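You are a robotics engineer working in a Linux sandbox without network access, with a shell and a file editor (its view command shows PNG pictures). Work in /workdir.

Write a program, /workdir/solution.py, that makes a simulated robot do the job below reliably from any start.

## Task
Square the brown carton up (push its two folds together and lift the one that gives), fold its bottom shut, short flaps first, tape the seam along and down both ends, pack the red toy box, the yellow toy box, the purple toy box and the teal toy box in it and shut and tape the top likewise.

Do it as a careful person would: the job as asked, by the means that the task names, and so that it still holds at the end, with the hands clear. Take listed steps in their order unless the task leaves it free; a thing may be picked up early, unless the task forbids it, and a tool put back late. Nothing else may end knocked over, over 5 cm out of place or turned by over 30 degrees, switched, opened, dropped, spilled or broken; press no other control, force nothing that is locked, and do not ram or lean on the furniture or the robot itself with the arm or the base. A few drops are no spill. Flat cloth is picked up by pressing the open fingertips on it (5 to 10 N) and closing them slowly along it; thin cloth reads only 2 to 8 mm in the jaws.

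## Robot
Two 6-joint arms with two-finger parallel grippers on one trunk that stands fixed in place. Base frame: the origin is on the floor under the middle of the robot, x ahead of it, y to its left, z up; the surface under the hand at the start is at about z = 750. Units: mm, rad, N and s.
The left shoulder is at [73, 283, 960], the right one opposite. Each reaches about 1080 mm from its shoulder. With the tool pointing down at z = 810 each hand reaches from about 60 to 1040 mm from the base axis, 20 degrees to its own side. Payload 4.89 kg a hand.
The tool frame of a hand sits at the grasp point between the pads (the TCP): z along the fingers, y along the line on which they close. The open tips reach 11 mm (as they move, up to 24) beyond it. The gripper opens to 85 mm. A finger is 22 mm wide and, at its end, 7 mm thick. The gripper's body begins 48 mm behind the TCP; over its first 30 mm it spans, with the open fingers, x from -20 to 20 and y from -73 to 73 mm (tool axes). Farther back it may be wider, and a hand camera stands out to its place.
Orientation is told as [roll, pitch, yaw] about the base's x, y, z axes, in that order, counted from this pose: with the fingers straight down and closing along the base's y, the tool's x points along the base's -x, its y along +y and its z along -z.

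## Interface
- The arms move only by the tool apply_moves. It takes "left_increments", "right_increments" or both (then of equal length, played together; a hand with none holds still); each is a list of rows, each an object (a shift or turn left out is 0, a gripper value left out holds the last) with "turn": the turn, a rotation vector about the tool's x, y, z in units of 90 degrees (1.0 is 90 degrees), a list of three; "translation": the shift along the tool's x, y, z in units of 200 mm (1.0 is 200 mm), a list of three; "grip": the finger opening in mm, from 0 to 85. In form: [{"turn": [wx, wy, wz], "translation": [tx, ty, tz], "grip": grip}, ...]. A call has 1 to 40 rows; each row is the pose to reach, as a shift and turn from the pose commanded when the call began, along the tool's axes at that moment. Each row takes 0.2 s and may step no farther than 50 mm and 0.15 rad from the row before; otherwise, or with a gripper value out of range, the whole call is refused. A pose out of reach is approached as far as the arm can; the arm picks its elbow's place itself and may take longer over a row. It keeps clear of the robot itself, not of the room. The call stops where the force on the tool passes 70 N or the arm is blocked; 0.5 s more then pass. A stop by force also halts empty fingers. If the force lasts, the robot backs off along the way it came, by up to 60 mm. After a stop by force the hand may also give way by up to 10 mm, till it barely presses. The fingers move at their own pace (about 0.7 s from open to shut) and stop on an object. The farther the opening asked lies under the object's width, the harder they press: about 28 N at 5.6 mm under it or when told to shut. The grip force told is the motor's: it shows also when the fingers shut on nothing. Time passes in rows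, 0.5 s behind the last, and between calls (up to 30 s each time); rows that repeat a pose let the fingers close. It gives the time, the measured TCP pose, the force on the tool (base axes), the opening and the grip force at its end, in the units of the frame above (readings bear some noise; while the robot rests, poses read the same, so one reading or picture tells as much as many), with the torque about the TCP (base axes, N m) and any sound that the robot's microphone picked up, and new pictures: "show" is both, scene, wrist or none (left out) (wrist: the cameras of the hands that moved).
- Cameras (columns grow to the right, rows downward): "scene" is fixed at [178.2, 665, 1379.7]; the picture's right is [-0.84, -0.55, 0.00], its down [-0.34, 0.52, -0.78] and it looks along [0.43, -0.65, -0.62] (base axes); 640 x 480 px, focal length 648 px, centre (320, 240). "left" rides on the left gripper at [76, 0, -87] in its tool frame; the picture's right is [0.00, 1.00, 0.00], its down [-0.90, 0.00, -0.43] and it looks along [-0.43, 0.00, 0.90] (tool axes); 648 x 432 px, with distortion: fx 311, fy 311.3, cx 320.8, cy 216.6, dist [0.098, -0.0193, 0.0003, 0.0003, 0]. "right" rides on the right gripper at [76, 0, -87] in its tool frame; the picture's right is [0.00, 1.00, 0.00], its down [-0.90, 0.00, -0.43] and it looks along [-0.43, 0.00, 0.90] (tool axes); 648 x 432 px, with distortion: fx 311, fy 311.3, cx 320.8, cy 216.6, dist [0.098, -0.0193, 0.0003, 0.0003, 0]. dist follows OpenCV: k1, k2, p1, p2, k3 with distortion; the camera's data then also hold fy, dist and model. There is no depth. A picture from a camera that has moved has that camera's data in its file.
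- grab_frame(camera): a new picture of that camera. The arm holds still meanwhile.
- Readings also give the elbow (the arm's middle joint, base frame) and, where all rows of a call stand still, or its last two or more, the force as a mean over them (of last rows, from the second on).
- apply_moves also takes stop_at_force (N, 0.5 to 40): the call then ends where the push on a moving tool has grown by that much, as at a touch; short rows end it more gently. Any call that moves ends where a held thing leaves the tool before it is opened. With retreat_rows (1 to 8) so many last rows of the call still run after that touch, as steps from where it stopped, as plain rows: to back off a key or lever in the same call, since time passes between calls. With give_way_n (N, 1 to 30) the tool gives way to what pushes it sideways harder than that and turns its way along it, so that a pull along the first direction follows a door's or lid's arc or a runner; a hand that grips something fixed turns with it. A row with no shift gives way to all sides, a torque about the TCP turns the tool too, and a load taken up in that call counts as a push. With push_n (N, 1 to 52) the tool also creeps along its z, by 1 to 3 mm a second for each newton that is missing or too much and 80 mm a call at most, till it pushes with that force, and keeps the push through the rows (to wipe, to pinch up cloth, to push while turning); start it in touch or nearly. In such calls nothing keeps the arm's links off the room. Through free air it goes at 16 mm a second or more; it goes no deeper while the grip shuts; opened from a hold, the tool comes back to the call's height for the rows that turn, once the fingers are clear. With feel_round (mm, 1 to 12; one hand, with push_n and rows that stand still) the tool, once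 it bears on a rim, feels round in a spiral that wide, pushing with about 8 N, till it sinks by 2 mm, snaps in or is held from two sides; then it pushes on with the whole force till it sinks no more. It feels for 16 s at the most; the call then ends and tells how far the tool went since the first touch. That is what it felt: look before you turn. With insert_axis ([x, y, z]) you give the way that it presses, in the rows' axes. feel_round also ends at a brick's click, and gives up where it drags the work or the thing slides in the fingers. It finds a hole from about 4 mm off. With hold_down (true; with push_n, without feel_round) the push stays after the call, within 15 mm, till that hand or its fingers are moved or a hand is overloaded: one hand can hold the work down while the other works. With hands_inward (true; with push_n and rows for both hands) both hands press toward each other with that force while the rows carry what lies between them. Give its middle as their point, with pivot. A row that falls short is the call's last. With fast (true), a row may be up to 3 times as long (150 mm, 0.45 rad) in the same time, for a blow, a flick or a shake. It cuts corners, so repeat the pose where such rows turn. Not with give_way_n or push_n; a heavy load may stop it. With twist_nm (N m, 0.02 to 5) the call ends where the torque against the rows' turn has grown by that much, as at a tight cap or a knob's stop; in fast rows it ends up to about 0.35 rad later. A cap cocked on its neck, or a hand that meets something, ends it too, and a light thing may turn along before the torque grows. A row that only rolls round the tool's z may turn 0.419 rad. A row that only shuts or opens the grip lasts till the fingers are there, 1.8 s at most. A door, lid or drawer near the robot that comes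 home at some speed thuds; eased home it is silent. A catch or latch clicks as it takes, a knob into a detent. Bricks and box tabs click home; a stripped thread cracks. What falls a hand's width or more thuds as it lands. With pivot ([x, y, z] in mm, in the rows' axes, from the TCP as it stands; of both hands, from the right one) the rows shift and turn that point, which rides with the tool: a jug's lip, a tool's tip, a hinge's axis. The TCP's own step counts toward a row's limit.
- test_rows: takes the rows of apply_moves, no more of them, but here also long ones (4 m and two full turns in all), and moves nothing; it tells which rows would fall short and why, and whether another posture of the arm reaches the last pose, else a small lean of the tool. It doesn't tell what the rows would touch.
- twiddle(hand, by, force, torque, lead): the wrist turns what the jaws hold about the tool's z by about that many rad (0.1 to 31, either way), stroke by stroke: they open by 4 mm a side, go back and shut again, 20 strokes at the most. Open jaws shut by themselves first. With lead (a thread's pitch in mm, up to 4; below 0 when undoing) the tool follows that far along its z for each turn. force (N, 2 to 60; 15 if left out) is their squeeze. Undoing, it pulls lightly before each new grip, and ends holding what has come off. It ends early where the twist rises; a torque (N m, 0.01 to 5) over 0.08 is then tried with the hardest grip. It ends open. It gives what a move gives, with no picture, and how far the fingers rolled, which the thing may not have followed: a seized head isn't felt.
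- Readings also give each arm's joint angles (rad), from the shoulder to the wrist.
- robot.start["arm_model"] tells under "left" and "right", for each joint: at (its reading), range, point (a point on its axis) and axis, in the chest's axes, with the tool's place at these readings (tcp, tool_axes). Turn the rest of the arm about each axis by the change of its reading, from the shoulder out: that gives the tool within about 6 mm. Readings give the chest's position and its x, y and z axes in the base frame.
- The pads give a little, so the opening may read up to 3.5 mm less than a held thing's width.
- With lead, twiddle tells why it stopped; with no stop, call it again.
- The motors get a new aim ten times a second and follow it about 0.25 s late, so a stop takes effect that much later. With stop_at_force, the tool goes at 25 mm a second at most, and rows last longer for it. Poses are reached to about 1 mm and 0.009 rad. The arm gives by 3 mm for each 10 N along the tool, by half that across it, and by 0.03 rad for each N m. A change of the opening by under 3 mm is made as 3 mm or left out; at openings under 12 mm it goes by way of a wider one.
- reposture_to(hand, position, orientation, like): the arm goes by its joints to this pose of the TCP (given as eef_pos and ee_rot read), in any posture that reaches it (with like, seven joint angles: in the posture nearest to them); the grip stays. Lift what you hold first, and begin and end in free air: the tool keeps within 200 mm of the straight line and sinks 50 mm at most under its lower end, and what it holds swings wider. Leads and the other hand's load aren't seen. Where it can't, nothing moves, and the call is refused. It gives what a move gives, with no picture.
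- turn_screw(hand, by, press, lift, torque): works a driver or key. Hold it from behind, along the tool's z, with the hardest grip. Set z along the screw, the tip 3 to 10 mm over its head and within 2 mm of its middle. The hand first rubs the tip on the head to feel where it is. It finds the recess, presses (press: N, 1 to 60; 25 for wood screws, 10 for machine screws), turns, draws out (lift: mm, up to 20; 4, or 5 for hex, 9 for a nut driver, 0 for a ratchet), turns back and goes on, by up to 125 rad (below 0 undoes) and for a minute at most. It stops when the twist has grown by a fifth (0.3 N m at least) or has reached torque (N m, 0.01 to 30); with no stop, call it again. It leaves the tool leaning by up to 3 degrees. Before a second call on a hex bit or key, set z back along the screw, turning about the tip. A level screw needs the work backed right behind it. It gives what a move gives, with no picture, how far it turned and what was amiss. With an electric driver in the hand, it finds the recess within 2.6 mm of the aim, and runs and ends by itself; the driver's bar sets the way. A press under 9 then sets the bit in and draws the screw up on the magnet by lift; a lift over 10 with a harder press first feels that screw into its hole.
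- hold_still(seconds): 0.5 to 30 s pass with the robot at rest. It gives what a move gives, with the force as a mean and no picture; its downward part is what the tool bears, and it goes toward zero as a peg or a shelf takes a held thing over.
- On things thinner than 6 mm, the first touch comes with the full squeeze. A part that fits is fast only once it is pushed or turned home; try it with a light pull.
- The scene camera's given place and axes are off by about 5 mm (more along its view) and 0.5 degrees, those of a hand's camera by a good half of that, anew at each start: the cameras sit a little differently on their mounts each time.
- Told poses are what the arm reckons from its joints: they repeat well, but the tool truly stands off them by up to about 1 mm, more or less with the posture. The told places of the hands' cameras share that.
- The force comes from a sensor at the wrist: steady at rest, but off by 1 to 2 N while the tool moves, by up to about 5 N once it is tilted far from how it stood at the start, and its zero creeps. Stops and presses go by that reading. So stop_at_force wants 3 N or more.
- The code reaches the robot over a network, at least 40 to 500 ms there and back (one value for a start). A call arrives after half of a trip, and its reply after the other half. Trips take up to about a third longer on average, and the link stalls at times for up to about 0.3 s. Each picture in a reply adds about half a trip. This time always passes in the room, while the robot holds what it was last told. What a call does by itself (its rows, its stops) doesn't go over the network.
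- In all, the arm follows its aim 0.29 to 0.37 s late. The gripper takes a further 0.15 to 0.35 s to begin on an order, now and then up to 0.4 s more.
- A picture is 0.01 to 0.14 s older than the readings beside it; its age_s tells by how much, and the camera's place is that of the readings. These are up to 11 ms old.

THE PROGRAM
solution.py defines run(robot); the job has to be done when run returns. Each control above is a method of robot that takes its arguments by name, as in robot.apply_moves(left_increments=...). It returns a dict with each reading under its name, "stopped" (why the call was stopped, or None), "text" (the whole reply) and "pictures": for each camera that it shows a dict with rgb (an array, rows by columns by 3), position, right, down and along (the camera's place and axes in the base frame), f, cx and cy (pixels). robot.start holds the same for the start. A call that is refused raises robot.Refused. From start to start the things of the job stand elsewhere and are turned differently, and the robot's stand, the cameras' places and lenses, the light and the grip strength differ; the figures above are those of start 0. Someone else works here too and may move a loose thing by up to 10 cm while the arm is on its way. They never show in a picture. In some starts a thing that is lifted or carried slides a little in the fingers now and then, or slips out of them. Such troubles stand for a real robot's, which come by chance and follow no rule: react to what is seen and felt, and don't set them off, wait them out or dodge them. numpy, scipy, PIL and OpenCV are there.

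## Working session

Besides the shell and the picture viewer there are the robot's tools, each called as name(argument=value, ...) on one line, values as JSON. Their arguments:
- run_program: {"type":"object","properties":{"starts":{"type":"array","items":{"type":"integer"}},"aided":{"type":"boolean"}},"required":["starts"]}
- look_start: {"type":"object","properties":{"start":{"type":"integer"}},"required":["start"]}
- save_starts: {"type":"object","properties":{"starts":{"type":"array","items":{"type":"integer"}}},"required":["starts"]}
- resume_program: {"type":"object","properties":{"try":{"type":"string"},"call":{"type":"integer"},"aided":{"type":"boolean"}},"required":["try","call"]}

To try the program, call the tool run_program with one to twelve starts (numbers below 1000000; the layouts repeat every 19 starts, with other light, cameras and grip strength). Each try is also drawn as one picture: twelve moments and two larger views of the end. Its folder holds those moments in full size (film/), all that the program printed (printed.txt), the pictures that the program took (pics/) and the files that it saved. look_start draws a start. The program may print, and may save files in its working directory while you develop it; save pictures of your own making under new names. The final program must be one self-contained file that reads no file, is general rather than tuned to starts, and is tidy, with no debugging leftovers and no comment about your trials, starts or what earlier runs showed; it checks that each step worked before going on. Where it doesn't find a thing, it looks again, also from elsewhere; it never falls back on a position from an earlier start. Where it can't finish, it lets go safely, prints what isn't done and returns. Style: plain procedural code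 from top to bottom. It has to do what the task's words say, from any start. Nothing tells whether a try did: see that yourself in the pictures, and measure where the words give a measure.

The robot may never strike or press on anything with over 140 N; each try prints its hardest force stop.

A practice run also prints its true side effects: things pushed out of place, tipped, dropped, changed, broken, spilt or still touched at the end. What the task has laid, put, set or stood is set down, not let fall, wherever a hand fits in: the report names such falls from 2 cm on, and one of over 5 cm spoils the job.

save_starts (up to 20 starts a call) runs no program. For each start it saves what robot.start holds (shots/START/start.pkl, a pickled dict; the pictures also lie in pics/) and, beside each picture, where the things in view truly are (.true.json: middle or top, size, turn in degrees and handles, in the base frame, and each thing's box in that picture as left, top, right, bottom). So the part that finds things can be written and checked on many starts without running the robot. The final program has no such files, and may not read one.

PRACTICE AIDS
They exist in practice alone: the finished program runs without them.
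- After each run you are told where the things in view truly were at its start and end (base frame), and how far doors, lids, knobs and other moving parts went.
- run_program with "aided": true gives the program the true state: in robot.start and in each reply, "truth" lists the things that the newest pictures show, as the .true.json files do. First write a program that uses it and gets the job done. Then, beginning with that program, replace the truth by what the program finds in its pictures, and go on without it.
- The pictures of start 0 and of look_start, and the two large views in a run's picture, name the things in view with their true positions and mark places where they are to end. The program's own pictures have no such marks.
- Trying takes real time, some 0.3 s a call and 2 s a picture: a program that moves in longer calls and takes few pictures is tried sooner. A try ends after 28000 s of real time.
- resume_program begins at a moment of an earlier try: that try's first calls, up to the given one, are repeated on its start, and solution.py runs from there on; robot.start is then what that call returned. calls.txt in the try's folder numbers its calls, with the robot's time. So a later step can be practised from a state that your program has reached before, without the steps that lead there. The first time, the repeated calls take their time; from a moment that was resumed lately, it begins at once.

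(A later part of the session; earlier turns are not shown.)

run_program(starts=[136,155,174,111,130,149,64,71,72,86,89,80])

```text
start 136: the program ran to its end; ended at 1671 s after 760 calls; force stops 0; side effects: none; picture: runs/081_start136/film.png
truly, at the start (base frame, mm): brown carton middle [775.0, -152.0, 752.0], turned -75.0 degrees; red toy box middle [541.0, 104.0, 770.0], turned -135.0 degrees; brown carton inside top [732.0, -164.0, 828.0], turned -75.0 degrees; yellow toy box middle [677.0, 7.0, 770.0], turned -73.0 degrees; purple toy box middle [452.0, 15.0, 770.0], turned -52.0 degrees; teal toy box middle [504.0, 224.0, 770.0], turned -70.0 degrees; brown carton front bottom flap middle [689.0, -176.0, 752.0], turned to 0.0 degrees (shut 90.0, open 0.0); brown carton back bottom flap middle [729.0, -320.0, 761.0], turned to 0.0 degrees (shut 90.0, open 0.0); brown carton left bottom flap middle [684.0, -141.0, 758.0], turned to 0.0 degrees (shut 90.0, open 0.0); brown carton right bottom flap middle [742.0, -353.0, 754.0], turned to -0.0 degrees (shut 90.0, open 0.0); brown carton left wall middle [765.0, -118.0, 758.0], turned to 2.0 degrees (shut 90.0, open 0.0); brown carton back wall middle [814.0, -297.0, 761.0], turned to 178.0 degrees (shut 90.0, open 0.0); leaflet middle [926.0, 88.0, 883.0], turned -56.0 degrees
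truly, at the end (base frame, mm): brown carton middle [736.0, -71.0, 802.0], turned -44.0 degrees
truly, parts that move: brown carton front bottom flap turns from 90 (shut) to 0 (open) degrees: 0 at the start, 0 to 90.3 on the way, 89.8 at the end; brown carton back bottom flap turns from 90 (shut) to 0 (open) degrees: 0 at the start, 0 to 90.3 on the way, 90 at the end; brown carton left bottom flap turns from 90 (shut) to 0 (open) degrees: 0 at the start, 0 to 90.8 on the way, 89.7 at the end; brown carton right bottom flap turns from 90 (shut) to 0 (open) degrees: -0 at the start, -0 to 90.9 on the way, 89.7 at the end; brown carton left wall turns from 90 (shut) to 0 (open) degrees: 2 at the start, 2 to 135 on the way, 90.1 at the end; brown carton back wall turns from 90 (shut) to 0 (open) degrees: 178 at the start, 45 to 178 on the way, 89.9 at the end; brown carton left top flap turns from 90 (shut) to 0 (open) degrees: 0 at the start, 0 to 90 on the way, 89.9 at the end; brown carton front top flap turns from 90 (shut) to 0 (open) degrees: 0 at the start, -0.5 to 90.3 on the way, 90.2 at the end
Done: find the things on the table
Done: square the carton up
Done: stand it bottom up
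Done: fold its bottom shut
Done: tape its bottom
Done: put the tape gun back
Done: turn the carton over
Done: pack the red toy box
Done: pack the yellow toy box
Trouble: the purple toy box slipped out of the fingers
Trouble: an arm met something
Trouble: an arm met something
Trouble: an arm met something
Done: pack the purple toy box
Done: pack the teal toy box
Done: fold its top shut
Done: tape its top
Done: put the tape gun back

start 155: the program ran to its end; ended at 1612 s after 757 calls; force stops 0; side effects: none; picture: runs/081_start155/film.png
truly, at the start (base frame, mm): brown carton middle [775.0, -152.0, 752.0], turned -75.0 degrees; red toy box middle [541.0, 104.0, 770.0], turned -135.0 degrees; brown carton inside top [732.0, -164.0, 828.0], turned -75.0 degrees; yellow toy box middle [677.0, 7.0, 770.0], turned -73.0 degrees; purple toy box middle [452.0, 15.0, 770.0], turned -52.0 degrees; teal toy box middle [504.0, 224.0, 770.0], turned -70.0 degrees; brown carton left bottom flap middle [684.0, -141.0, 758.0], turned to 0.0 degrees (shut 90.0, open 0.0); brown carton front bottom flap middle [689.0, -176.0, 752.0], turned to 0.0 degrees (shut 90.0, open 0.0); brown carton back bottom flap middle [729.0, -320.0, 761.0], turned to 0.0 degrees (shut 90.0, open 0.0); brown carton left wall middle [765.0, -118.0, 758.0], turned to 2.0 degrees (shut 90.0, open 0.0); brown carton right bottom flap middle [742.0, -353.0, 754.0], turned to -0.0 degrees (shut 90.0, open 0.0); brown carton back wall middle [814.0, -297.0, 761.0], turned to 178.0 degrees (shut 90.0, open 0.0); leaflet middle [926.0, 88.0, 883.0], turned -56.0 degrees; brown carton left top flap middle [847.0, -96.0, 758.0], turned to 0.0 degrees (shut 90.0, open 0.0);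 brown carton front top flap middle [860.0, -129.0, 752.0], turned to 0.0 degrees (shut 90.0, open 0.0)
truly, at the end (base frame, mm): brown carton middle [736.0, -80.0, 802.0], turned -44.0 degrees
truly, parts that move: brown carton left bottom flap turns from 90 (shut) to 0 (open) degrees: 0 at the start, 0 to 91.3 on the way, 89.7 at the end; brown carton front bottom flap turns from 90 (shut) to 0 (open) degrees: 0 at the start, 0 to 90.3 on the way, 89.9 at the end; brown carton back bottom flap turns from 90 (shut) to 0 (open) degrees: 0 at the start, 0 to 90.3 on the way, 90 at the end; brown carton left wall turns from 90 (shut) to 0 (open) degrees: 2 at the start, 2 to 135 on the way, 90.2 at the end; brown carton right bottom flap turns from 90 (shut) to 0 (open) degrees: -0 at the start, -0 to 91.5 on the way, 89.7 at the end; brown carton back wall turns from 90 (shut) to 0 (open) degrees: 178 at the start, 45 to 178 on the way, 89.8 at the end; brown carton left top flap turns from 90 (shut) to 0 (open) degrees: 0 at the start, 0 to 90 on the way, 89.9 at the end; brown carton front top flap turns from 90 (shut) to 0 (open) degrees: 0 at the start, -0.2 to 90.3 on the way, 90.2 at the end
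Done: find the things on the table
Done: square the carton up
Done: stand it bottom up
Done: fold its bottom shut
Done: tape its bottom
Done: put the tape gun back
Done: turn the carton over
Done: pack the red toy box
Done: pack the yellow toy box
Done: pack the purple toy box
Done: pack the teal toy box
Done: fold its top shut
Trouble: the tape gun slipped out of the fingers
Done: tape its top
Trouble: the tape gun is nowhere to be seen
Trouble: the tape gun is nowhere to be seen
Trouble: the tape gun is nowhere to be seen
Trouble: the tape gun is nowhere to be seen
Trouble: the tape gun is nowhere to be seen
Trouble: the tape gun is nowhere to be seen
Trouble: the tape gun is nowhere to be seen
Not done: put the tape gun back

start 174: the program ran to its end; ended at 1837 s after 711 calls; force stops 0; side effects: none; picture: runs/081_start174/film.png
truly, at the start (base frame, mm): brown carton middle [775.0, -152.0, 752.0], turned -75.0 degrees; red toy box middle [541.0, 104.0, 770.0], turned -135.0 degrees; brown carton inside top [732.0, -164.0, 828.0], turned -75.0 degrees; yellow toy box middle [677.0, 7.0, 770.0], turned -73.0 degrees; purple toy box middle [452.0, 15.0, 770.0], turned -52.0 degrees; teal toy box middle [504.0, 224.0, 770.0], turned -70.0 degrees; brown carton back bottom flap middle [729.0, -320.0, 761.0], turned to 0.0 degrees (shut 90.0, open 0.0); brown carton front bottom flap middle [689.0, -176.0, 752.0], turned to 0.0 degrees (shut 90.0, open 0.0); brown carton left bottom flap middle [684.0, -141.0, 758.0], turned to 0.0 degrees (shut 90.0, open 0.0); brown carton back wall middle [814.0, -297.0, 761.0], turned to 178.0 degrees (shut 90.0, open 0.0); brown carton left wall middle [765.0, -118.0, 758.0], turned to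 2.0 degrees (shut 90.0, open 0.0); brown carton back top flap middle [900.0, -273.0, 761.0], turned to 0.0 degrees (shut 90.0, open 0.0); brown carton front top flap middle [860.0, -129.0, 752.0], turned to 0.0 degrees (shut 90.0, open 0.0); brown carton left top flap middle [847.0, -96.0, 758.0], turned to 0.0 degrees (shut 90.0, open 0.0); leaflet middle [926.0, 88.0, 883.0], turned -56.0 degrees
truly, at the end (base frame, mm): brown carton middle [725.0, -109.0, 802.0], turned -45.0 degrees
truly, parts that move: brown carton back bottom flap turns from 90 (shut) to 0 (open) degrees: 0 at the start, 0 to 90.3 on the way, 90 at the end; brown carton front bottom flap turns from 90 (shut) to 0 (open) degrees: 0 at the start, 0 to 90.3 on the way, 89.9 at the end; brown carton left bottom flap turns from 90 (shut) to 0 (open) degrees: 0 at the start, 0 to 91.5 on the way, 89.7 at the end; brown carton back wall turns from 90 (shut) to 0 (open) degrees: 178 at the start, 45 to 178 on the way, 90 at the end; brown carton left wall turns from 90 (shut) to 0 (open) degrees: 2 at the start, 2 to 135 on the way, 90 at the end; brown carton back top flap turns from 90 (shut) to 0 (open) degrees: 0 at the start, -0.4 to 90.3 on the way, 89.7 at the end; brown carton front top flap turns from 90 (shut) to 0 (open) degrees: 0 at the start, -0.6 to 90.3 on the way, 90.3 at the end; brown carton left top flap turns from 90 (shut) to 0 (open) degrees: 0 at the start, 0 to 90.6 on the way, 89.9 at the end
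Done: find the things on the table
Done: square the carton up
Done: stand it bottom up
Done: fold its bottom shut
Done: tape its bottom
Done: put the tape gun back
Done: turn the carton over
Done: pack the red toy box
Done: pack the yellow toy box
Done: pack the purple toy box
Done: pack the teal toy box
Done: fold its top shut
Trouble: the right arm does not reach its way
Done: tape its top
Done: put the tape gun back

start 111: the program ran to its end; ended at 1636 s after 655 calls; force stops 0; side effects: none; picture: runs/081_start111/film.png
truly, at the start (base frame, mm): brown carton middle [737.0, -164.0, 752.0], turned -41.0 degrees; red toy box middle [537.0, -128.0, 770.0], turned -35.0 degrees; brown carton inside top [708.0, -198.0, 828.0], turned -41.0 degrees; yellow toy box middle [397.0, 3.0, 770.0], turned 156.0 degrees; purple toy box middle [622.0, 18.0, 770.0], turned -15.0 degrees; teal toy box middle [719.0, 171.0, 770.0], turned 132.0 degrees; brown carton left bottom flap middle [655.0, -205.0, 758.0], turned to 0.0 degrees (shut 90.0, open 0.0); brown carton front bottom flap middle [678.0, -231.0, 752.0], turned to 0.0 degrees (shut 90.0, open 0.0); brown carton left wall middle [711.0, -141.0, 758.0], turned to 2.0 degrees (shut 90.0, open 0.0); brown carton left top flap middle [767.0, -77.0, 758.0], turned to 0.0 degrees (shut 90.0, open 0.0); brown carton back bottom flap middle [791.0, -330.0, 761.0], turned to 0.0 degrees (shut 90.0, open 0.0); brown carton front top flap middle [796.0, -97.0, 752.0], turned to 0.0 degrees (shut 90.0, open 0.0); brown carton back wall middle [850.0, -263.0, 761.0], turned to 178.0 degrees (shut 90.0, open 0.0)
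truly, at the end (base frame, mm): brown carton middle [742.0, -50.0, 802.0], turned -44.0 degrees
truly, parts that move: brown carton left bottom flap turns from 90 (shut) to 0 (open) degrees: 0 at the start, 0 to 91.6 on the way, 89.7 at the end; brown carton front bottom flap turns from 90 (shut) to 0 (open) degrees: 0 at the start, 0 to 90.3 on the way, 90 at the end; brown carton left wall turns from 90 (shut) to 0 (open) degrees: 2 at the start, 2 to 135 on the way, 90.1 at the end; brown carton left top flap turns from 90 (shut) to 0 (open) degrees: 0 at the start, 0 to 90 on the way, 89.9 at the end; brown carton back bottom flap turns from 90 (shut) to 0 (open) degrees: 0 at the start, -0.2 to 90.3 on the way, 90 at the end; brown carton front top flap turns from 90 (shut) to 0 (open) degrees: 0 at the start, -0.4 to 90.3 on the way, 90.2 at the end; brown carton back wall turns from 90 (shut) to 0 (open) degrees: 178 at the start, 45 to 178 on the way, 89.9 at the end; brown carton right bottom flap turns from 90 (shut) to 0 (open) degrees: -0 at the start, -0 to 92 on the way, 89.7 at the end
Done: find the things on the table
Done: square the carton up
Done: stand it bottom up
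Done: fold its bottom shut
Done: tape its bottom
Done: put the tape gun back
Done: turn the carton over
Done: pack the red toy box
Done: pack the yellow toy box
Done: pack the purple toy box
Done: pack the teal toy box
Done: fold its top shut
Done: tape its top
Done: put the tape gun back

start 130: the program ran to its end; ended at 1438 s after 667 calls; force stops 0; side effects: none; picture: runs/081_start130/film.png
truly, at the start (base frame, mm): brown carton middle [737.0, -164.0, 752.0], turned -41.0 degrees; red toy box middle [537.0, -128.0, 770.0], turned -35.0 degrees; brown carton inside top [708.0, -198.0, 828.0], turned -41.0 degrees; yellow toy box middle [397.0, 3.0, 770.0], turned 156.0 degrees; purple toy box middle [622.0, 18.0, 770.0], turned -15.0 degrees; teal toy box middle [719.0, 171.0, 770.0], turned 132.0 degrees; brown carton left bottom flap middle [655.0, -205.0, 758.0], turned to 0.0 degrees (shut 90.0, open 0.0); brown carton front bottom flap middle [678.0, -231.0, 752.0], turned to 0.0 degrees (shut 90.0, open 0.0); brown carton left wall middle [711.0, -141.0, 758.0], turned to 2.0 degrees (shut 90.0, open 0.0); brown carton back bottom flap middle [791.0, -330.0, 761.0], turned to 0.0 degrees (shut 90.0, open 0.0); brown carton back wall middle [850.0, -263.0, 761.0], turned to 178.0 degrees (shut 90.0, open 0.0); brown carton left top flap middle [767.0, -77.0, 758.0], turned to 0.0 degrees (shut 90.0, open 0.0)
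truly, at the end (base frame, mm): brown carton middle [740.0, -57.0, 802.0], turned -43.0 degrees
truly, parts that move: brown carton left bottom flap turns from 90 (shut) to 0 (open) degrees: 0 at the start, 0 to 90.4 on the way, 89.7 at the end; brown carton front bottom flap turns from 90 (shut) to 0 (open) degrees: 0 at the start, 0 to 90.3 on the way, 89.9 at the end; brown carton left wall turns from 90 (shut) to 0 (open) degrees: 2 at the start, 2 to 135 on the way, 90.1 at the end; brown carton back bottom flap turns from 90 (shut) to 0 (open) degrees: 0 at the start, 0 to 90.3 on the way, 90 at the end; brown carton back wall turns from 90 (shut) to 0 (open) degrees: 178 at the start, 45 to 178 on the way, 89.9 at the end; brown carton left top flap turns from 90 (shut) to 0 (open) degrees: 0 at the start, 0 to 90 on the way, 89.8 at the end; brown carton right bottom flap turns from 90 (shut) to 0 (open) degrees: -0 at the start, -0 to 90.4 on the way, 89.7 at the end; brown carton right wall turns from 90 (shut) to 0 (open) degrees: 2 at the start, 2 to 135 on the way, 90.1 at the end
Done: find the things on the table
Done: square the carton up
Done: stand it bottom up
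Done: fold its bottom shut
Done: tape its bottom
Done: put the tape gun back
Done: turn the carton over
Done: pack the red toy box
Done: pack the yellow toy box
Done: pack the purple toy box
Done: pack the teal toy box
Done: fold its top shut
Done: tape its top
Done: put the tape gun back

start 149: the program ran to its end; ended at 1563 s after 731 calls; force stops 0; side effects: none; picture: runs/081_start149/film.png
truly, at the start (base frame, mm): brown carton middle [737.0, -164.0, 752.0], turned -41.0 degrees; red toy box middle [537.0, -128.0, 770.0], turned -35.0 degrees; brown carton inside top [708.0, -198.0, 828.0], turned -41.0 degrees; yellow toy box middle [397.0, 3.0, 770.0], turned 156.0 degrees; purple toy box middle [622.0, 18.0, 770.0], turned -15.0 degrees; teal toy box middle [719.0, 171.0, 770.0], turned 132.0 degrees; brown carton back bottom flap middle [791.0, -330.0, 761.0], turned to 0.0 degrees (shut 90.0, open 0.0); brown carton front bottom flap middle [678.0, -231.0, 752.0], turned to 0.0 degrees (shut 90.0, open 0.0); brown carton left bottom flap middle [655.0, -205.0, 758.0], turned to 0.0 degrees (shut 90.0, open 0.0); brown carton back wall middle [850.0, -263.0, 761.0], turned to 178.0 degrees (shut 90.0, open 0.0); brown carton left wall middle [711.0, -141.0, 758.0], turned to 2.0 degrees (shut 90.0, open 0.0); brown carton back top flap middle [908.0, -196.0, 761.0], turned to 0.0 degrees (shut 90.0, open 0.0); red tape gun middle [1016.0, -428.0, 779.0], turned 55.0 degrees; brown carton front top flap middle [796.0, -97.0, 752.0], turned to 0.0 degrees (shut 90.0, open 0.0); brown carton left top flap middle [767.0, -77.0, 758.0], turned to 0.0 degrees (shut 90.0, open 0.0)
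truly, at the end (base frame, mm): brown carton middle [752.0, -65.0, 802.0], turned -38.0 degrees
truly, parts that move: brown carton back bottom flap turns from 90 (shut) to 0 (open) degrees: 0 at the start, 0 to 90.3 on the way, 89.9 at the end; brown carton front bottom flap turns from 90 (shut) to 0 (open) degrees: 0 at the start, 0 to 90.3 on the way, 90 at the end; brown carton left bottom flap turns from 90 (shut) to 0 (open) degrees: 0 at the start, 0 to 91 on the way, 89.7 at the end; brown carton back wall turns from 90 (shut) to 0 (open) degrees: 178 at the start, 45 to 178 on the way, 90 at the end; brown carton left wall turns from 90 (shut) to 0 (open) degrees: 2 at the start, 2 to 135 on the way, 90 at the end; brown carton back top flap turns from 90 (shut) to 0 (open) degrees: 0 at the start, 0 to 90.3 on the way, 90 at the end; brown carton front top flap turns from 90 (shut) to 0 (open) degrees: 0 at the start, -0.6 to 90.3 on the way, 90.3 at the end; brown carton left top flap turns from 90 (shut) to 0 (open) degrees: 0 at the start, 0 to 90 on the way, 90 at the end
Done: find the things on the table
Done: square the carton up
Done: stand it bottom up
Done: fold its bottom shut
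Done: tape its bottom
Done: put the tape gun back
Done: turn the carton over
Done: pack the red toy box
Done: pack the yellow toy box
Done: pack the purple toy box
Done: pack the teal toy box
Done: fold its top shut
Trouble: the right hand did not meet what it felt for
Done: tape its top
Done: put the tape gun back

start 64: the program ran to its end; ended at 1347 s after 626 calls; force stops 0; side effects: none; picture: runs/081_start64/film.png
truly, at the start (base frame, mm): brown carton middle [460.0, -100.0, 752.0], turned -74.0 degrees; red toy box middle [521.0, 105.0, 770.0], turned -41.0 degrees; brown carton inside top [417.0, -112.0, 828.0], turned -74.0 degrees; yellow toy box middle [398.0, 238.0, 770.0], turned 49.0 degrees; purple toy box middle [642.0, 247.0, 770.0], turned -167.0 degrees; teal toy box middle [549.0, 276.0, 770.0], turned 173.0 degrees; leaflet middle [756.0, -64.0, 883.0], turned -82.0 degrees; brown carton back top flap middle [586.0, -220.0, 761.0], turned to 0.0 degrees (shut 90.0, open 0.0); brown carton back wall middle [500.0, -244.0, 761.0], turned to 178.0 degrees (shut 90.0, open 0.0); brown carton front top flap middle [546.0, -76.0, 752.0], turned to 0.0 degrees (shut 90.0, open 0.0); brown carton left top flap middle [532.0, -43.0, 758.0], turned to 0.0 degrees (shut 90.0, open 0.0); brown carton left wall middle [450.0, -66.0, 758.0], turned to 2.0 degrees (shut 90.0, open 0.0); brown carton back bottom flap middle [415.0, -268.0, 761.0], turned to 0.0 degrees (shut 90.0, open 0.0); brown carton front bottom flap middle [374.0, -124.0, 752.0], turned to 0.0 degrees (shut 90.0, open 0.0); brown carton left bottom flap middle [369.0, -89.0, 758.0], turned to 0.0 degrees (shut 90.0, open 0.0); red tape gun middle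 [466.0, -471.0, 779.0], turned 10.0 degrees
truly, at the end (base frame, mm): brown carton middle [535.0, -232.0, 802.0], turned -122.0 degrees; red tape gun middle [479.0, -466.0, 779.0], turned 10.0 degrees; brown carton right top flap middle [430.0, -255.0, 849.0], turned to 89.7 degrees (shut 90.0, open 0.0); brown carton right wall middle [411.0, -287.0, 802.0], turned to 89.5 degrees (shut 90.0, open 0.0)
truly, parts that move: brown carton back top flap turns from 90 (shut) to 0 (open) degrees: 0 at the start, 0 to 90.3 on the way, 90 at the end; brown carton back wall turns from 90 (shut) to 0 (open) degrees: 178 at the start, 45 to 178 on the way, 90.5 at the end; brown carton front top flap turns from 90 (shut) to 0 (open) degrees: 0 at the start, 0 to 89.6 on the way, 89.6 at the end; brown carton left top flap turns from 90 (shut) to 0 (open) degrees: 0 at the start, 0 to 90 on the way, 89.7 at the end; brown carton left wall turns from 90 (shut) to 0 (open) degrees: 2 at the start, 2 to 135 on the way, 89.5 at the end; brown carton back bottom flap turns from 90 (shut) to 0 (open) degrees: 0 at the start, -0.3 to 90.3 on the way, 89.9 at the end; brown carton front bottom flap turns from 90 (shut) to 0 (open) degrees: 0 at the start, 0 to 90.3 on the way, 89.9 at the end; brown carton left bottom flap turns from 90 (shut) to 0 (open) degrees: 0 at the start, 0 to 90.1 on the way, 89.7 at the end
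Done: find the things on the table
Done: square the carton up
Done: stand it bottom up
Done: fold its bottom shut
Done: tape its bottom
Done: put the tape gun back
Done: turn the carton over
Done: pack the red toy box
Trouble: the yellow toy box has been moved
Done: pack the yellow toy box
Done: pack the purple toy box
Done: pack the teal toy box
Done: fold its top shut
Done: tape its top
Done: put the tape gun back

start 71: the program ran to its end; ended at 1526 s after 699 calls; force stops 0; side effects: none; picture: runs/081_start71/film.png
truly, at the start (base frame, mm): brown carton middle [537.0, -260.0, 752.0], turned -90.0 degrees; red toy box middle [452.0, -73.0, 770.0], turned -14.0 degrees; brown carton inside top [492.0, -260.0, 828.0], turned -90.0 degrees; yellow toy box middle [466.0, 83.0, 770.0], turned 56.0 degrees; purple toy box middle [697.0, -98.0, 770.0], turned -178.0 degrees; teal toy box middle [618.0, 134.0, 770.0], turned 141.0 degrees; brown carton back top flap middle [626.0, -410.0, 761.0], turned to 0.0 degrees (shut 90.0, open 0.0); brown carton back wall middle [537.0, -410.0, 761.0], turned to 178.0 degrees (shut 90.0, open 0.0); brown carton right top flap middle [622.0, -445.0, 754.0], turned to -0.0 degrees (shut 90.0, open 0.0); brown carton right wall middle [537.0, -445.0, 754.0], turned to 2.0 degrees (shut 90.0, open 0.0); brown carton back bottom flap middle [448.0, -410.0, 761.0], turned to 0.0 degrees (shut 90.0, open 0.0); brown carton right bottom flap middle [452.0, -445.0, 754.0], turned to -0.0 degrees (shut 90.0, open 0.0); brown carton front top flap middle [626.0, -260.0, 752.0], turned to 0.0 degrees (shut 90.0, open 0.0); red tape gun middle [566.0, -671.0, 779.0], turned 10.0 degrees; brown carton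 left top flap middle [622.0, -225.0, 758.0], turned to 0.0 degrees (shut 90.0, open 0.0); brown carton left wall middle [537.0, -225.0, 758.0], turned to 2.0 degrees (shut 90.0, open 0.0)
truly, at the end (base frame, mm): brown carton middle [611.0, -379.0, 802.0], turned -121.0 degrees; brown carton right top flap middle [508.0, -402.0, 849.0], turned to 89.9 degrees (shut 90.0, open 0.0); brown carton right wall middle [488.0, -435.0, 802.0], turned to 90.0 degrees (shut 90.0, open 0.0); brown carton back top flap middle [513.0, -319.0, 853.0], turned to 90.2 degrees (shut 90.0, open 0.0); brown carton front top flap middle [579.0, -359.0, 853.0], turned to 90.2 degrees (shut 90.0, open 0.0)
truly, parts that move: brown carton back top flap turns from 90 (shut) to 0 (open) degrees: 0 at the start, -0.2 to 90.3 on the way, 90.2 at the end; brown carton back wall turns from 90 (shut) to 0 (open) degrees: 178 at the start, 45 to 178 on the way, 90 at the end; brown carton right top flap turns from 90 (shut) to 0 (open) degrees: -0 at the start, -0 to 90 on the way, 89.9 at the end; brown carton right wall turns from 90 (shut) to 0 (open) degrees: 2 at the start, 2 to 135 on the way, 90 at the end; brown carton back bottom flap turns from 90 (shut) to 0 (open) degrees: 0 at the start, 0 to 90.3 on the way, 90 at the end; brown carton right bottom flap turns from 90 (shut) to 0 (open) degrees: -0 at the start, -0 to 90.9 on the way, 89.7 at the end; brown carton front top flap turns from 90 (shut) to 0 (open) degrees: 0 at the start, -0.3 to 90.3 on the way, 90.2 at the end; brown carton left top flap turns from 90 (shut) to 0 (open) degrees: 0 at the start, 0 to 90 on the way, 89.9 at the end
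Done: find the things on the table
Done: square the carton up
Done: stand it bottom up
Done: fold its bottom shut
Done: tape its bottom
Done: put the tape gun back
Done: turn the carton over
Done: pack the red toy box
Trouble: the yellow toy box slipped out of the fingers
Done: pack the yellow toy box
Done: pack the purple toy box
Done: pack the teal toy box
Done: fold its top shut
Done: tape its top
Done: put the tape gun back

start 72: the program ran to its end; ended at 1356 s after 637 calls; force stops 0; side effects: none; picture: runs/081_start72/film.png
truly, at the start (base frame, mm): brown carton middle [497.0, -259.0, 752.0], turned -55.0 degrees; red toy box middle [469.0, 94.0, 770.0], turned -107.0 degrees; brown carton inside top [460.0, -285.0, 828.0], turned -55.0 degrees; yellow toy box middle [451.0, -46.0, 770.0], turned -155.0 degrees; purple toy box middle [642.0, -26.0, 770.0], turned -106.0 degrees; teal toy box middle [595.0, 115.0, 770.0], turned 86.0 degrees; brown carton back top flap middle [655.0, -332.0, 761.0], turned to 0.0 degrees (shut 90.0, open 0.0); brown carton back wall middle [582.0, -383.0, 761.0], turned to 178.0 degrees (shut 90.0, open 0.0); brown carton right wall middle [602.0, -412.0, 754.0], turned to 2.0 degrees (shut 90.0, open 0.0); brown carton back bottom flap middle [509.0, -433.0, 761.0], turned to 0.0 degrees (shut 90.0, open 0.0); brown carton right bottom flap middle [532.0, -460.0, 754.0], turned to -0.0 degrees (shut 90.0, open 0.0); brown carton front top flap middle [570.0, -209.0, 752.0], turned to 0.0 degrees (shut 90.0, open 0.0); leaflet middle [863.0, -186.0, 883.0], turned -92.0 degrees; brown carton left top flap middle [547.0, -182.0, 758.0], turned to 0.0 degrees (shut 90.0, open 0.0); brown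 carton left wall middle [477.0, -230.0, 758.0], turned to 2.0 degrees (shut 90.0, open 0.0); brown carton front bottom flap middle [424.0, -310.0, 752.0], turned to 0.0 degrees (shut 90.0, open 0.0)
truly, at the end (base frame, mm): brown carton middle [604.0, -377.0, 802.0], turned -131.0 degrees; brown carton right top flap middle [498.0, -382.0, 849.0], turned to 89.7 degrees (shut 90.0, open 0.0); brown carton right wall middle [472.0, -410.0, 802.0], turned to 90.1 degrees (shut 90.0, open 0.0); red tape gun middle [530.0, -619.0, 779.0], turned 9.0 degrees; brown carton back top flap middle [518.0, -301.0, 853.0], turned to 90.0 degrees (shut 90.0, open 0.0); brown carton front top flap middle [575.0, -352.0, 853.0], turned to 90.0 degrees (shut 90.0, open 0.0)
truly, parts that move: brown carton back top flap turns from 90 (shut) to 0 (open) degrees: 0 at the start, -0.3 to 90 on the way, 90 at the end; brown carton back wall turns from 90 (shut) to 0 (open) degrees: 178 at the start, 45 to 178 on the way, 89.9 at the end; brown carton right wall turns from 90 (shut) to 0 (open) degrees: 2 at the start, 2 to 135 on the way, 90.1 at the end; brown carton back bottom flap turns from 90 (shut) to 0 (open) degrees: 0 at the start, 0 to 90.3 on the way, 89.9 at the end; brown carton right bottom flap turns from 90 (shut) to 0 (open) degrees: -0 at the start, -0 to 91.3 on the way, 89.7 at the end; brown carton front top flap turns from 90 (shut) to 0 (open) degrees: 0 at the start, 0 to 90 on the way, 90 at the end; brown carton left top flap turns from 90 (shut) to 0 (open) degrees: 0 at the start, 0 to 89.7 on the way, 89.7 at the end; brown carton left wall turns from 90 (shut) to 0 (open) degrees: 2 at the start, 2 to 135 on the way, 90.1 at the end
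Done: find the things on the table
Done: square the carton up
Done: stand it bottom up
Done: fold its bottom shut
Done: tape its bottom
Done: put the tape gun back
Done: turn the carton over
Done: pack the red toy box
Done: pack the yellow toy box
Done: pack the purple toy box
Done: pack the teal toy box
Done: fold its top shut
Done: tape its top
Done: put the tape gun back

start 86: the program ran to its end; ended at 1471 s after 605 calls; force stops 0; side effects: none; picture: runs/081_start86/film.png
truly, at the start (base frame, mm): brown carton middle [343.0, -178.0, 752.0], turned -82.0 degrees; red toy box middle [265.0, 11.0, 770.0], turned 23.0 degrees; brown carton inside top [299.0, -185.0, 828.0], turned -82.0 degrees; yellow toy box middle [477.0, 18.0, 770.0], turned 180.0 degrees; purple toy box middle [604.0, 97.0, 770.0], turned -120.0 degrees; teal toy box middle [466.0, 199.0, 770.0], turned 54.0 degrees; leaflet middle [675.0, -203.0, 883.0], turned -75.0 degrees; brown carton back top flap middle [453.0, -313.0, 761.0], turned to 0.0 degrees (shut 90.0, open 0.0); brown carton back wall middle [365.0, -326.0, 761.0], turned to 178.0 degrees (shut 90.0, open 0.0); brown carton front top flap middle [431.0, -165.0, 752.0], turned to 0.0 degrees (shut 90.0, open 0.0); red tape gun middle [416.0, -571.0, 779.0], turned 10.0 degrees; brown carton left top flap middle [422.0, -131.0, 758.0], turned to 0.0 degrees (shut 90.0, open 0.0); brown carton back bottom flap middle [277.0, -340.0, 761.0], turned to 0.0 degrees (shut 90.0, open 0.0); brown carton left wall middle [338.0, -143.0, 758.0], turned to 2.0 degrees (shut 90.0, open 0.0); brown carton front bottom flap middle [255.0, -191.0, 752.0], turned to 0.0 degrees (shut 90.0, open 0.0);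 brown carton left bottom flap middle [254.0, -156.0, 758.0], turned to 0.0 degrees (shut 90.0, open 0.0)
truly, at the end (base frame, mm): brown carton middle [490.0, -102.0, 802.0], turned -110.0 degrees; red tape gun middle [439.0, -568.0, 779.0], turned 9.0 degrees
truly, parts that move: brown carton back top flap turns from 90 (shut) to 0 (open) degrees: 0 at the start, -0.4 to 90.3 on the way, 90 at the end; brown carton back wall turns from 90 (shut) to 0 (open) degrees: 178 at the start, 45 to 178 on the way, 90.6 at the end; brown carton front top flap turns from 90 (shut) to 0 (open) degrees: 0 at the start, 0 to 90.3 on the way, 90 at the end; brown carton left top flap turns from 90 (shut) to 0 (open) degrees: 0 at the start, 0 to 90 on the way, 89.7 at the end; brown carton back bottom flap turns from 90 (shut) to 0 (open) degrees: 0 at the start, 0 to 90.3 on the way, 90 at the end; brown carton left wall turns from 90 (shut) to 0 (open) degrees: 2 at the start, 2 to 135 on the way, 89.4 at the end; brown carton front bottom flap turns from 90 (shut) to 0 (open) degrees: 0 at the start, 0 to 90.3 on the way, 89.9 at the end; brown carton left bottom flap turns from 90 (shut) to 0 (open) degrees: 0 at the start, 0 to 90.9 on the way, 89.7 at the end
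Done: find the things on the table
Done: square the carton up
Done: stand it bottom up
Done: fold its bottom shut
Done: tape its bottom
Done: put the tape gun back
Done: turn the carton over
Done: pack the red toy box
Done: pack the yellow toy box
Done: pack the purple toy box
Done: pack the teal toy box
Done: fold its top shut
Done: tape its top
Done: put the tape gun back

start 89: the program ran to its end; ended at 1535 s after 682 calls; force stops 0; side effects: none; picture: runs/081_start89/film.png
truly, at the start (base frame, mm): brown carton middle [412.0, -62.0, 752.0], turned -80.0 degrees; red toy box middle [410.0, 137.0, 770.0], turned -122.0 degrees; brown carton inside top [368.0, -70.0, 828.0], turned -80.0 degrees; purple toy box middle [540.0, 225.0, 770.0], turned -178.0 degrees; teal toy box middle [280.0, 166.0, 770.0], turned -136.0 degrees; leaflet middle [768.0, -4.0, 883.0], turned -89.0 degrees; brown carton left top flap middle [489.0, -12.0, 758.0], turned to 0.0 degrees (shut 90.0, open 0.0); brown carton front top flap middle [499.0, -46.0, 752.0], turned to 0.0 degrees (shut 90.0, open 0.0); brown carton back top flap middle [525.0, -194.0, 761.0], turned to 0.0 degrees (shut 90.0, open 0.0); brown carton left wall middle [405.0, -27.0, 758.0], turned to 2.0 degrees (shut 90.0, open 0.0); brown carton back wall middle [438.0, -209.0, 761.0], turned to 178.0 degrees (shut 90.0, open 0.0); brown carton left bottom flap middle [322.0, -42.0, 758.0], turned to 0.0 degrees (shut 90.0, open 0.0); brown carton front bottom flap middle [324.0, -77.0, 752.0], turned to 0.0 degrees (shut 90.0, open 0.0); brown carton back bottom flap middle [351.0, -225.0, 761.0], turned to 0.0 degrees (shut 90.0, open 0.0)
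truly, at the end (base frame, mm): brown carton middle [532.0, -180.0, 802.0], turned -121.0 degrees; red tape gun middle [430.0, -468.0, 779.0], turned 10.0 degrees
truly, parts that move: brown carton left top flap turns from 90 (shut) to 0 (open) degrees: 0 at the start, 0 to 90 on the way, 89.7 at the end; brown carton front top flap turns from 90 (shut) to 0 (open) degrees: 0 at the start, 0 to 90.3 on the way, 90 at the end; brown carton back top flap turns from 90 (shut) to 0 (open) degrees: 0 at the start, 0 to 90.3 on the way, 90 at the end; brown carton left wall turns from 90 (shut) to 0 (open) degrees: 2 at the start, 2 to 135 on the way, 89.5 at the end; brown carton back wall turns from 90 (shut) to 0 (open) degrees: 178 at the start, 45 to 178 on the way, 90.5 at the end; brown carton left bottom flap turns from 90 (shut) to 0 (open) degrees: 0 at the start, 0 to 90.5 on the way, 89.7 at the end; brown carton front bottom flap turns from 90 (shut) to 0 (open) degrees: 0 at the start, 0 to 90.3 on the way, 90 at the end; brown carton back bottom flap turns from 90 (shut) to 0 (open) degrees: 0 at the start, -0.4 to 90.3 on the way, 90 at the end
Done: find the things on the table
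Done: square the carton up
Done: stand it bottom up
Done: fold its bottom shut
Trouble: the tape gun slipped out of the fingers
Trouble: the tape gun slipped out of the fingers
Done: tape its bottom
Done: put the tape gun back
Done: turn the carton over
Done: pack the red toy box
Done: pack the yellow toy box
Done: pack the purple toy box
Trouble: the teal toy box has been moved
Done: pack the teal toy box
Done: fold its top shut
Done: tape its top
Done: put the tape gun back

start 80: the program ran to its end; ended at 1348 s after 620 calls; force stops 0; side effects: none; picture: runs/081_start80/film.png
truly, at the start (base frame, mm): red toy box middle [310.0, 65.0, 770.0], turned -116.0 degrees; brown carton inside top [339.0, -177.0, 828.0], turned -57.0 degrees; yellow toy box middle [419.0, 76.0, 770.0], turned 177.0 degrees; purple toy box middle [533.0, 90.0, 770.0], turned 84.0 degrees; teal toy box middle [342.0, 206.0, 770.0], turned 155.0 degrees; leaflet middle [739.0, -170.0, 883.0], turned -93.0 degrees; brown carton back top flap middle [532.0, -230.0, 761.0], turned to 0.0 degrees (shut 90.0, open 0.0); brown carton back wall middle [458.0, -278.0, 761.0], turned to 178.0 degrees (shut 90.0, open 0.0); brown carton front top flap middle [451.0, -104.0, 752.0], turned to 0.0 degrees (shut 90.0, open 0.0); brown carton left top flap middle [429.0, -77.0, 758.0], turned to 0.0 degrees (shut 90.0, open 0.0); brown carton back bottom flap middle [383.0, -327.0, 761.0], turned to 0.0 degrees (shut 90.0, open 0.0); brown carton right bottom flap middle [406.0, -354.0, 754.0], turned to -0.0 degrees (shut 90.0, open 0.0); brown carton left wall middle [357.0, -123.0, 758.0], turned to 2.0 degrees (shut 90.0, open 0.0); brown carton front bottom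 flap middle [302.0, -201.0, 752.0], turned to 0.0 degrees (shut 90.0, open 0.0)
truly, at the end (base frame, mm): brown carton middle [506.0, -301.0, 802.0], turned -122.0 degrees; red tape gun middle [423.0, -516.0, 779.0], turned 9.0 degrees; brown carton right top flap middle [401.0, -324.0, 849.0], turned to 89.7 degrees (shut 90.0, open 0.0); brown carton right wall middle [381.0, -356.0, 802.0], turned to 89.4 degrees (shut 90.0, open 0.0); brown carton front top flap middle [473.0, -281.0, 853.0], turned to 90.0 degrees (shut 90.0, open 0.0); brown carton back top flap middle [407.0, -241.0, 853.0], turned to 90.0 degrees (shut 90.0, open 0.0)
truly, parts that move: brown carton back top flap turns from 90 (shut) to 0 (open) degrees: 0 at the start, 0 to 90.3 on the way, 90 at the end; brown carton back wall turns from 90 (shut) to 0 (open) degrees: 178 at the start, 45 to 178 on the way, 90.6 at the end; brown carton front top flap turns from 90 (shut) to 0 (open) degrees: 0 at the start, -0.3 to 90.3 on the way, 90 at the end; brown carton left top flap turns from 90 (shut) to 0 (open) degrees: 0 at the start, 0 to 90 on the way, 89.7 at the end; brown carton back bottom flap turns from 90 (shut) to 0 (open) degrees: 0 at the start, -0.3 to 90.3 on the way, 90 at the end; brown carton right bottom flap turns from 90 (shut) to 0 (open) degrees: -0 at the start, -0 to 90 on the way, 89.7 at the end; brown carton left wall turns from 90 (shut) to 0 (open) degrees: 2 at the start, 2 to 135 on the way, 89.4 at the end; brown carton front bottom flap turns from 90 (shut) to 0 (open) degrees: 0 at the start, 0 to 90.3 on the way, 89.9 at the end
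Done: find the things on the table
Done: square the carton up
Done: stand it bottom up
Done: fold its bottom shut
Done: tape its bottom
Done: put the tape gun back
Done: turn the carton over
Done: pack the red toy box
Done: pack the yellow toy box
Done: pack the purple toy box
Done: pack the teal toy box
Done: fold its top shut
Done: tape its top
Done: put the tape gun back
```

```bash
cd /workdir; ls; ls src src/dev; wc -l src/*.py solution.py; ls runs | tail -30
```

```text
__pycache__
dev
pics
runs
shots
solution.py
src
src_v1
src_v2
start0
tab.py
view
src:
a_geo.py
b_see.py
build.py
c_arm.py
d_act.py
e_plan.py
f_look.py
g_job.py
t2.py
t3.py
t4.py
t5.py
t6.py
z_dev.py
   314 src/a_geo.py
   262 src/b_see.py
    20 src/build.py
    83 src/c_arm.py
   469 src/d_act.py
   159 src/e_plan.py
   185 src/f_look.py
   250 src/g_job.py
    14 src/t2.py
    19 src/t3.py
     6 src/t4.py
     8 src/t5.py
    12 src/t6.py
   103 src/z_dev.py
  1825 solution.py
  3729 total
078_start59
078_start60
078_start61
078_start62
078_start63
079_start117
079_start65
079_start66
079_start67
079_start68
079_start69
079_start70
079_start73
079_start75
079_start79
079_start92
079_start98
080_start79
081_start111
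081_start130
081_start136
081_start149
081_start155
081_start174
081_start64
081_start71
081_start72
081_start80
081_start86
081_start89ls: cannot access 'src/dev': No such file or directory
```

```bash
cd /workdir; cat src/g_job.py
```

```text
# ---------------------------------------------------------------- the steps and their checks

def get_to_know_the_table():
    survey(NAMES)
    look_at_leaflet()
    for hand, middle in zip(HANDS, ((450, 150), (480, -100))):
        calibrate(hand, min(TOYS, key=lambda toy: np.linalg.norm(state["places"][toy][:2, 3] - middle)))
    state["table"] = known_table()
    state["box"] = state["places"].pop("flat")
    state["centre"] = state["box"][:2, 3]


def knows_the_table():
    return "box" in state


def tube_form(angle):
    return (TABLE, FLAT_SHAPE) if angle < 8 else (TABLE + 1 + 77 * sin(angle), tube_shape(angle))


def is_square():
    """Measures the angle at which the short walls stand."""
    def model(numbers):
        height, shape = tube_form(max(8, numbers[3]))
        return placed(*numbers[:2], height, numbers[2]), shape

    angles = (0, 30, 60, 90, 120)
    state["angle"] = angles[find_carton([tube_form(angle) for angle in angles])]
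    if state["angle"]:
        box = state["box"]
        numbers = fit(carton_sights(), model, np.r_[box[:2, 3], bearing(box[:3, 0]), state["angle"]], (8, 8, 3, 10))[1]
        state["box"], state["angle"] = model(numbers)[0], numbers[3]
        log("      angle %.1f" % state["angle"]); audit(False)  #D
    if abs(state["angle"] - 90) > 15:
        return False
    state["box"] = at_height(state["box"], LYING)
    return True


def square_up():
    """Does the next of these: make room for the flat carton, pop it open, bend it square."""
    angle, box = state["angle"], facing(state["box"])
    fold = at_height(box, TABLE) @ pose(-(110 + 75 * cos(angle)) * X)
    if angle >= 8:
        bend_square(fold, angle)
        state["box"] = box @ pose((SLIDE - 75 * cos(angle)) * X)
        return
    state["box"] = facing(best_place(squaring_room, (-90, -80, -70, -100, -60), -5))
    if sum(apart(box, state["box"])) > 1:
        drag_flat(box, state["box"])
    else:
        pop_open(fold)


def shape_at(height):
    """The squared carton's shape when its middle is at this height."""
    if height != LYING:
        return carton_shape(*state["lids"][height], height == STANDING)
    if STANDING in state["taped"]:
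        return turned(carton_shape(0, 0, 0, False), rot(X, 90))
    return tube_shape(state["angle"])


def look_again(*other_heights):
    find_carton([(height, shape_at(height)) for height in (state["box"][2, 3],) + other_heights])


def make_room(rooms, yaws):
    """Carries the carton to a place with room for the next step, if need be; tells its frame for that step."""
    glance()
    look_again()
    place = best_place(rooms, yaws)
    start, end = state["box"], facing(place)
    if sum(apart(start, end)) > 1:
        roll = best_roll(start, end, 0)[1]
        turn_carton(start, end, roll, roll)
        state["box"] = end
        look_again()
        if apart(state["box"], end)[0] > 28 or apart(state["box"], end)[1] > 6:
            raise Trouble("the carton did not come along")
    return state["box"] @ pose(axes=rot(Z, 0 if place[1, 0] < 0 else 180))


def stands(height):
    if state["box"][2, 3] != height:
        look_again(rolled(state["box"])[2, 3])
    return state["box"][2, 3] == height


def roll_over():
    box = facing(make_room(rolling_room, (-90, -80, -100, -70, -110, -55, -40)))
    roll = best_roll(box, rolled(box), 90)[1]
    turn_carton(box, rolled(box), roll, roll + 90)


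def is_folded():
    """Measures the angles of the long flaps."""
    def model(numbers):
        return placed(*numbers[:2], height, numbers[2]), carton_shape(short, *np.clip(numbers[3:], 0, 90), height == STANDING)

    height = state["box"][2, 3]
    lids = [(0, 0, 0), (86, 43, 43), (86, 0, 43), (86, 43, 0), (90, 90, 90)]
    short, *angles = lids[find_carton([(height, carton_shape(*lid, height == STANDING)) for lid in lids])]
    box = state["box"]
    numbers = fit(carton_sights(), model, np.r_[box[:2, 3], bearing(box[:3, 0]), angles], (3, 3, 1, 8, 8))[1]
    state["box"], state["lids"][height] = model(numbers)[0], (short, *np.clip(numbers[3:], 0, 90))
    log("      lid", short, numbers[3:]); audit(False)  #D
    return min(numbers[3:]) > 24


def closing_place():
    return make_room(closing_room, (-130, -120, -140, -110, 150, 135, 165))


def fold_shut():
    box = facing(closing_place())
    _, far, near = state["lids"][box[2, 3]]
    if max(far, near) <= 24:
        fold_flaps(box)
    else:
        fold_last_flap(box, 1 if far < near else -1, min(far, near))


def is_taped():
    height = state["box"][2, 3]
    if not is_folded():
        return False
    keep("tape", state["box"], state["lids"][height], state["views"])  #D
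    box, views = state["box"], state["views"]
    seam = [any(shows_tape(view, box, vec(along, 0, LID)) for view in views) for along in range(-100, 101, 20)]
    ends = [shows_tape(view, box, 112 * out + (LID - down) * Z) for view, out in zip(views, (-X, X)) for down in (12, 24, 36)]
    log("      tape", "".join("01"[int(s)] for s in ends[2::-1] + seam + ends[3:]))  #D
    if min(state["lids"][height]) > 75 and all(seam + ends):
        state["taped"].add(height)
    return height in state["taped"]


def tape():
    if min(state["lids"][state["box"][2, 3]]) <= 24:
        return fold_shut()
    box = closing_place()
    tilt = take_gun()
    if tilt < 35:
        turn_in_jaws(tilt)
    measure_grasp(box)
    tape_seam(box)
    travel(resting("left"))
    move(right=gun_pose(box, 0, 130, 55), step=25, turn=6, tag="over box")
    put_back()


def gun_is_back():
    if "gun's place" in state:
        place = locate("gun")
        distance, angle = apart(place, state["gun's place"])
        if distance < 30 and angle < 18 and place[2, 3] == state["gun's place"][2, 3]:
            del state["gun's place"]
    return "gun's place" not in state


def fetch_gun():
    make_room(gun_room, (-90, -110, -130, -70))
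    take_gun()
    put_back()


def is_packed(colour):
    """Looks for a toy box in the carton, from several sides, as the light may glare on it."""
    if colour in state["places"]:
        return False
    look_again()
    box = state["box"]
    for tilt, sides in ((0, (180, 140, 220)), (15, (180, 140, 220)), (15, (90, 130, 270))):
        view = look_down("left", box[:3, 3], sides, tilt)
        inside = outline(view, box, [block((-108, -73, 50), (108, 73, 50))], (0, 0), view["seen"].shape[::-1]) > 127
        keep("pack", colour, box, view); log("      inside", (inside & patches(view, colour, False)[0]).sum())  #D
        if (inside & patches(view, colour, False)[0]).sum() > 1200:
            state["loose"].discard(colour)
            return True
    return False


def pack(colour):
    box = facing(make_room(packing_room, (-90, -110, -130, -70, -50)))
    take_toy(colour, box)
    stow_toy(box, TOYS.index(colour))


def back_off():
    """Draws both hands back, sets down what they hold and takes them clear."""
    if state.get("way back"):
        attempt(move, **state["way back"], step=15)
    for hand in HANDS[::-1]:
        attempt(move_hand, hand, state[hand] @ pose(-45 * Z), step=15)
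    if state["held"]:
        attempt(put_back)
    attempt(travel, resting("left"), resting("right"))


def attempt(action, *arguments, **options):
    try:
        action(*arguments, **options)
    except (Trouble, state["robot"].Refused) as trouble:
        print("Trouble:", trouble)
        log("TROUBLE in back off", trouble)  #D


def until(check, action):
    """Acts till the check holds; tells whether it does."""
    for tries_left in range(6, -1, -1):
        try:
            if check():
                return True
            if tries_left:
                action()
        except (Trouble, state["robot"].Refused) as trouble:
            print("Trouble:", trouble)
            log("TROUBLE", trouble); peek("scene", "left", "right")  #D
            back_off()
    return False


def run(robot):
    robot = Counted(robot)  #D
    state.clear()
    state.update(robot=robot, reply=robot.start, heard="", held=None, views=None, casts={}, mounts={}, places={},
                 loose={"gun", *TOYS}, fallen={},
                 barred={hand: [] for hand in HANDS}, lids={STANDING: (0, 0, 0), UPRIGHT: (0, 0, 0)}, taped=set())
    state.update({hand: measured(hand) for hand in HANDS})
    restore()  #D
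    steps = [("find the things on the table", knows_the_table, get_to_know_the_table),
             ("square the carton up", is_square, square_up),
             ("stand it bottom up", partial(stands, STANDING), roll_over),
             ("fold its bottom shut", is_folded, fold_shut),
             ("tape its bottom", is_taped, tape),
             ("put the tape gun back", gun_is_back, fetch_gun),
             ("turn the carton over", partial(stands, UPRIGHT), roll_over),
             *[("pack the " + NAMES[toy], partial(is_packed, toy), partial(pack, toy)) for toy in TOYS],
             ("fold its top shut", is_folded, fold_shut),
             ("tape its top", is_taped, tape),
             ("put the tape gun back", gun_is_back, fetch_gun)]
    steps = steps[state.get("step", 0):]; first = state.get("step", 0)  #D
    for number, (name, check, action) in enumerate(steps):
        if not until(check, action):
            print("Not done:", "; ".join(step[0] for step in steps[number:]))
            log("FAILED", name)  #D
            break
        print("Done:", name)
        mark(name, first + number + 1)  #D
    attempt(travel, resting("left"), resting("right"))
```

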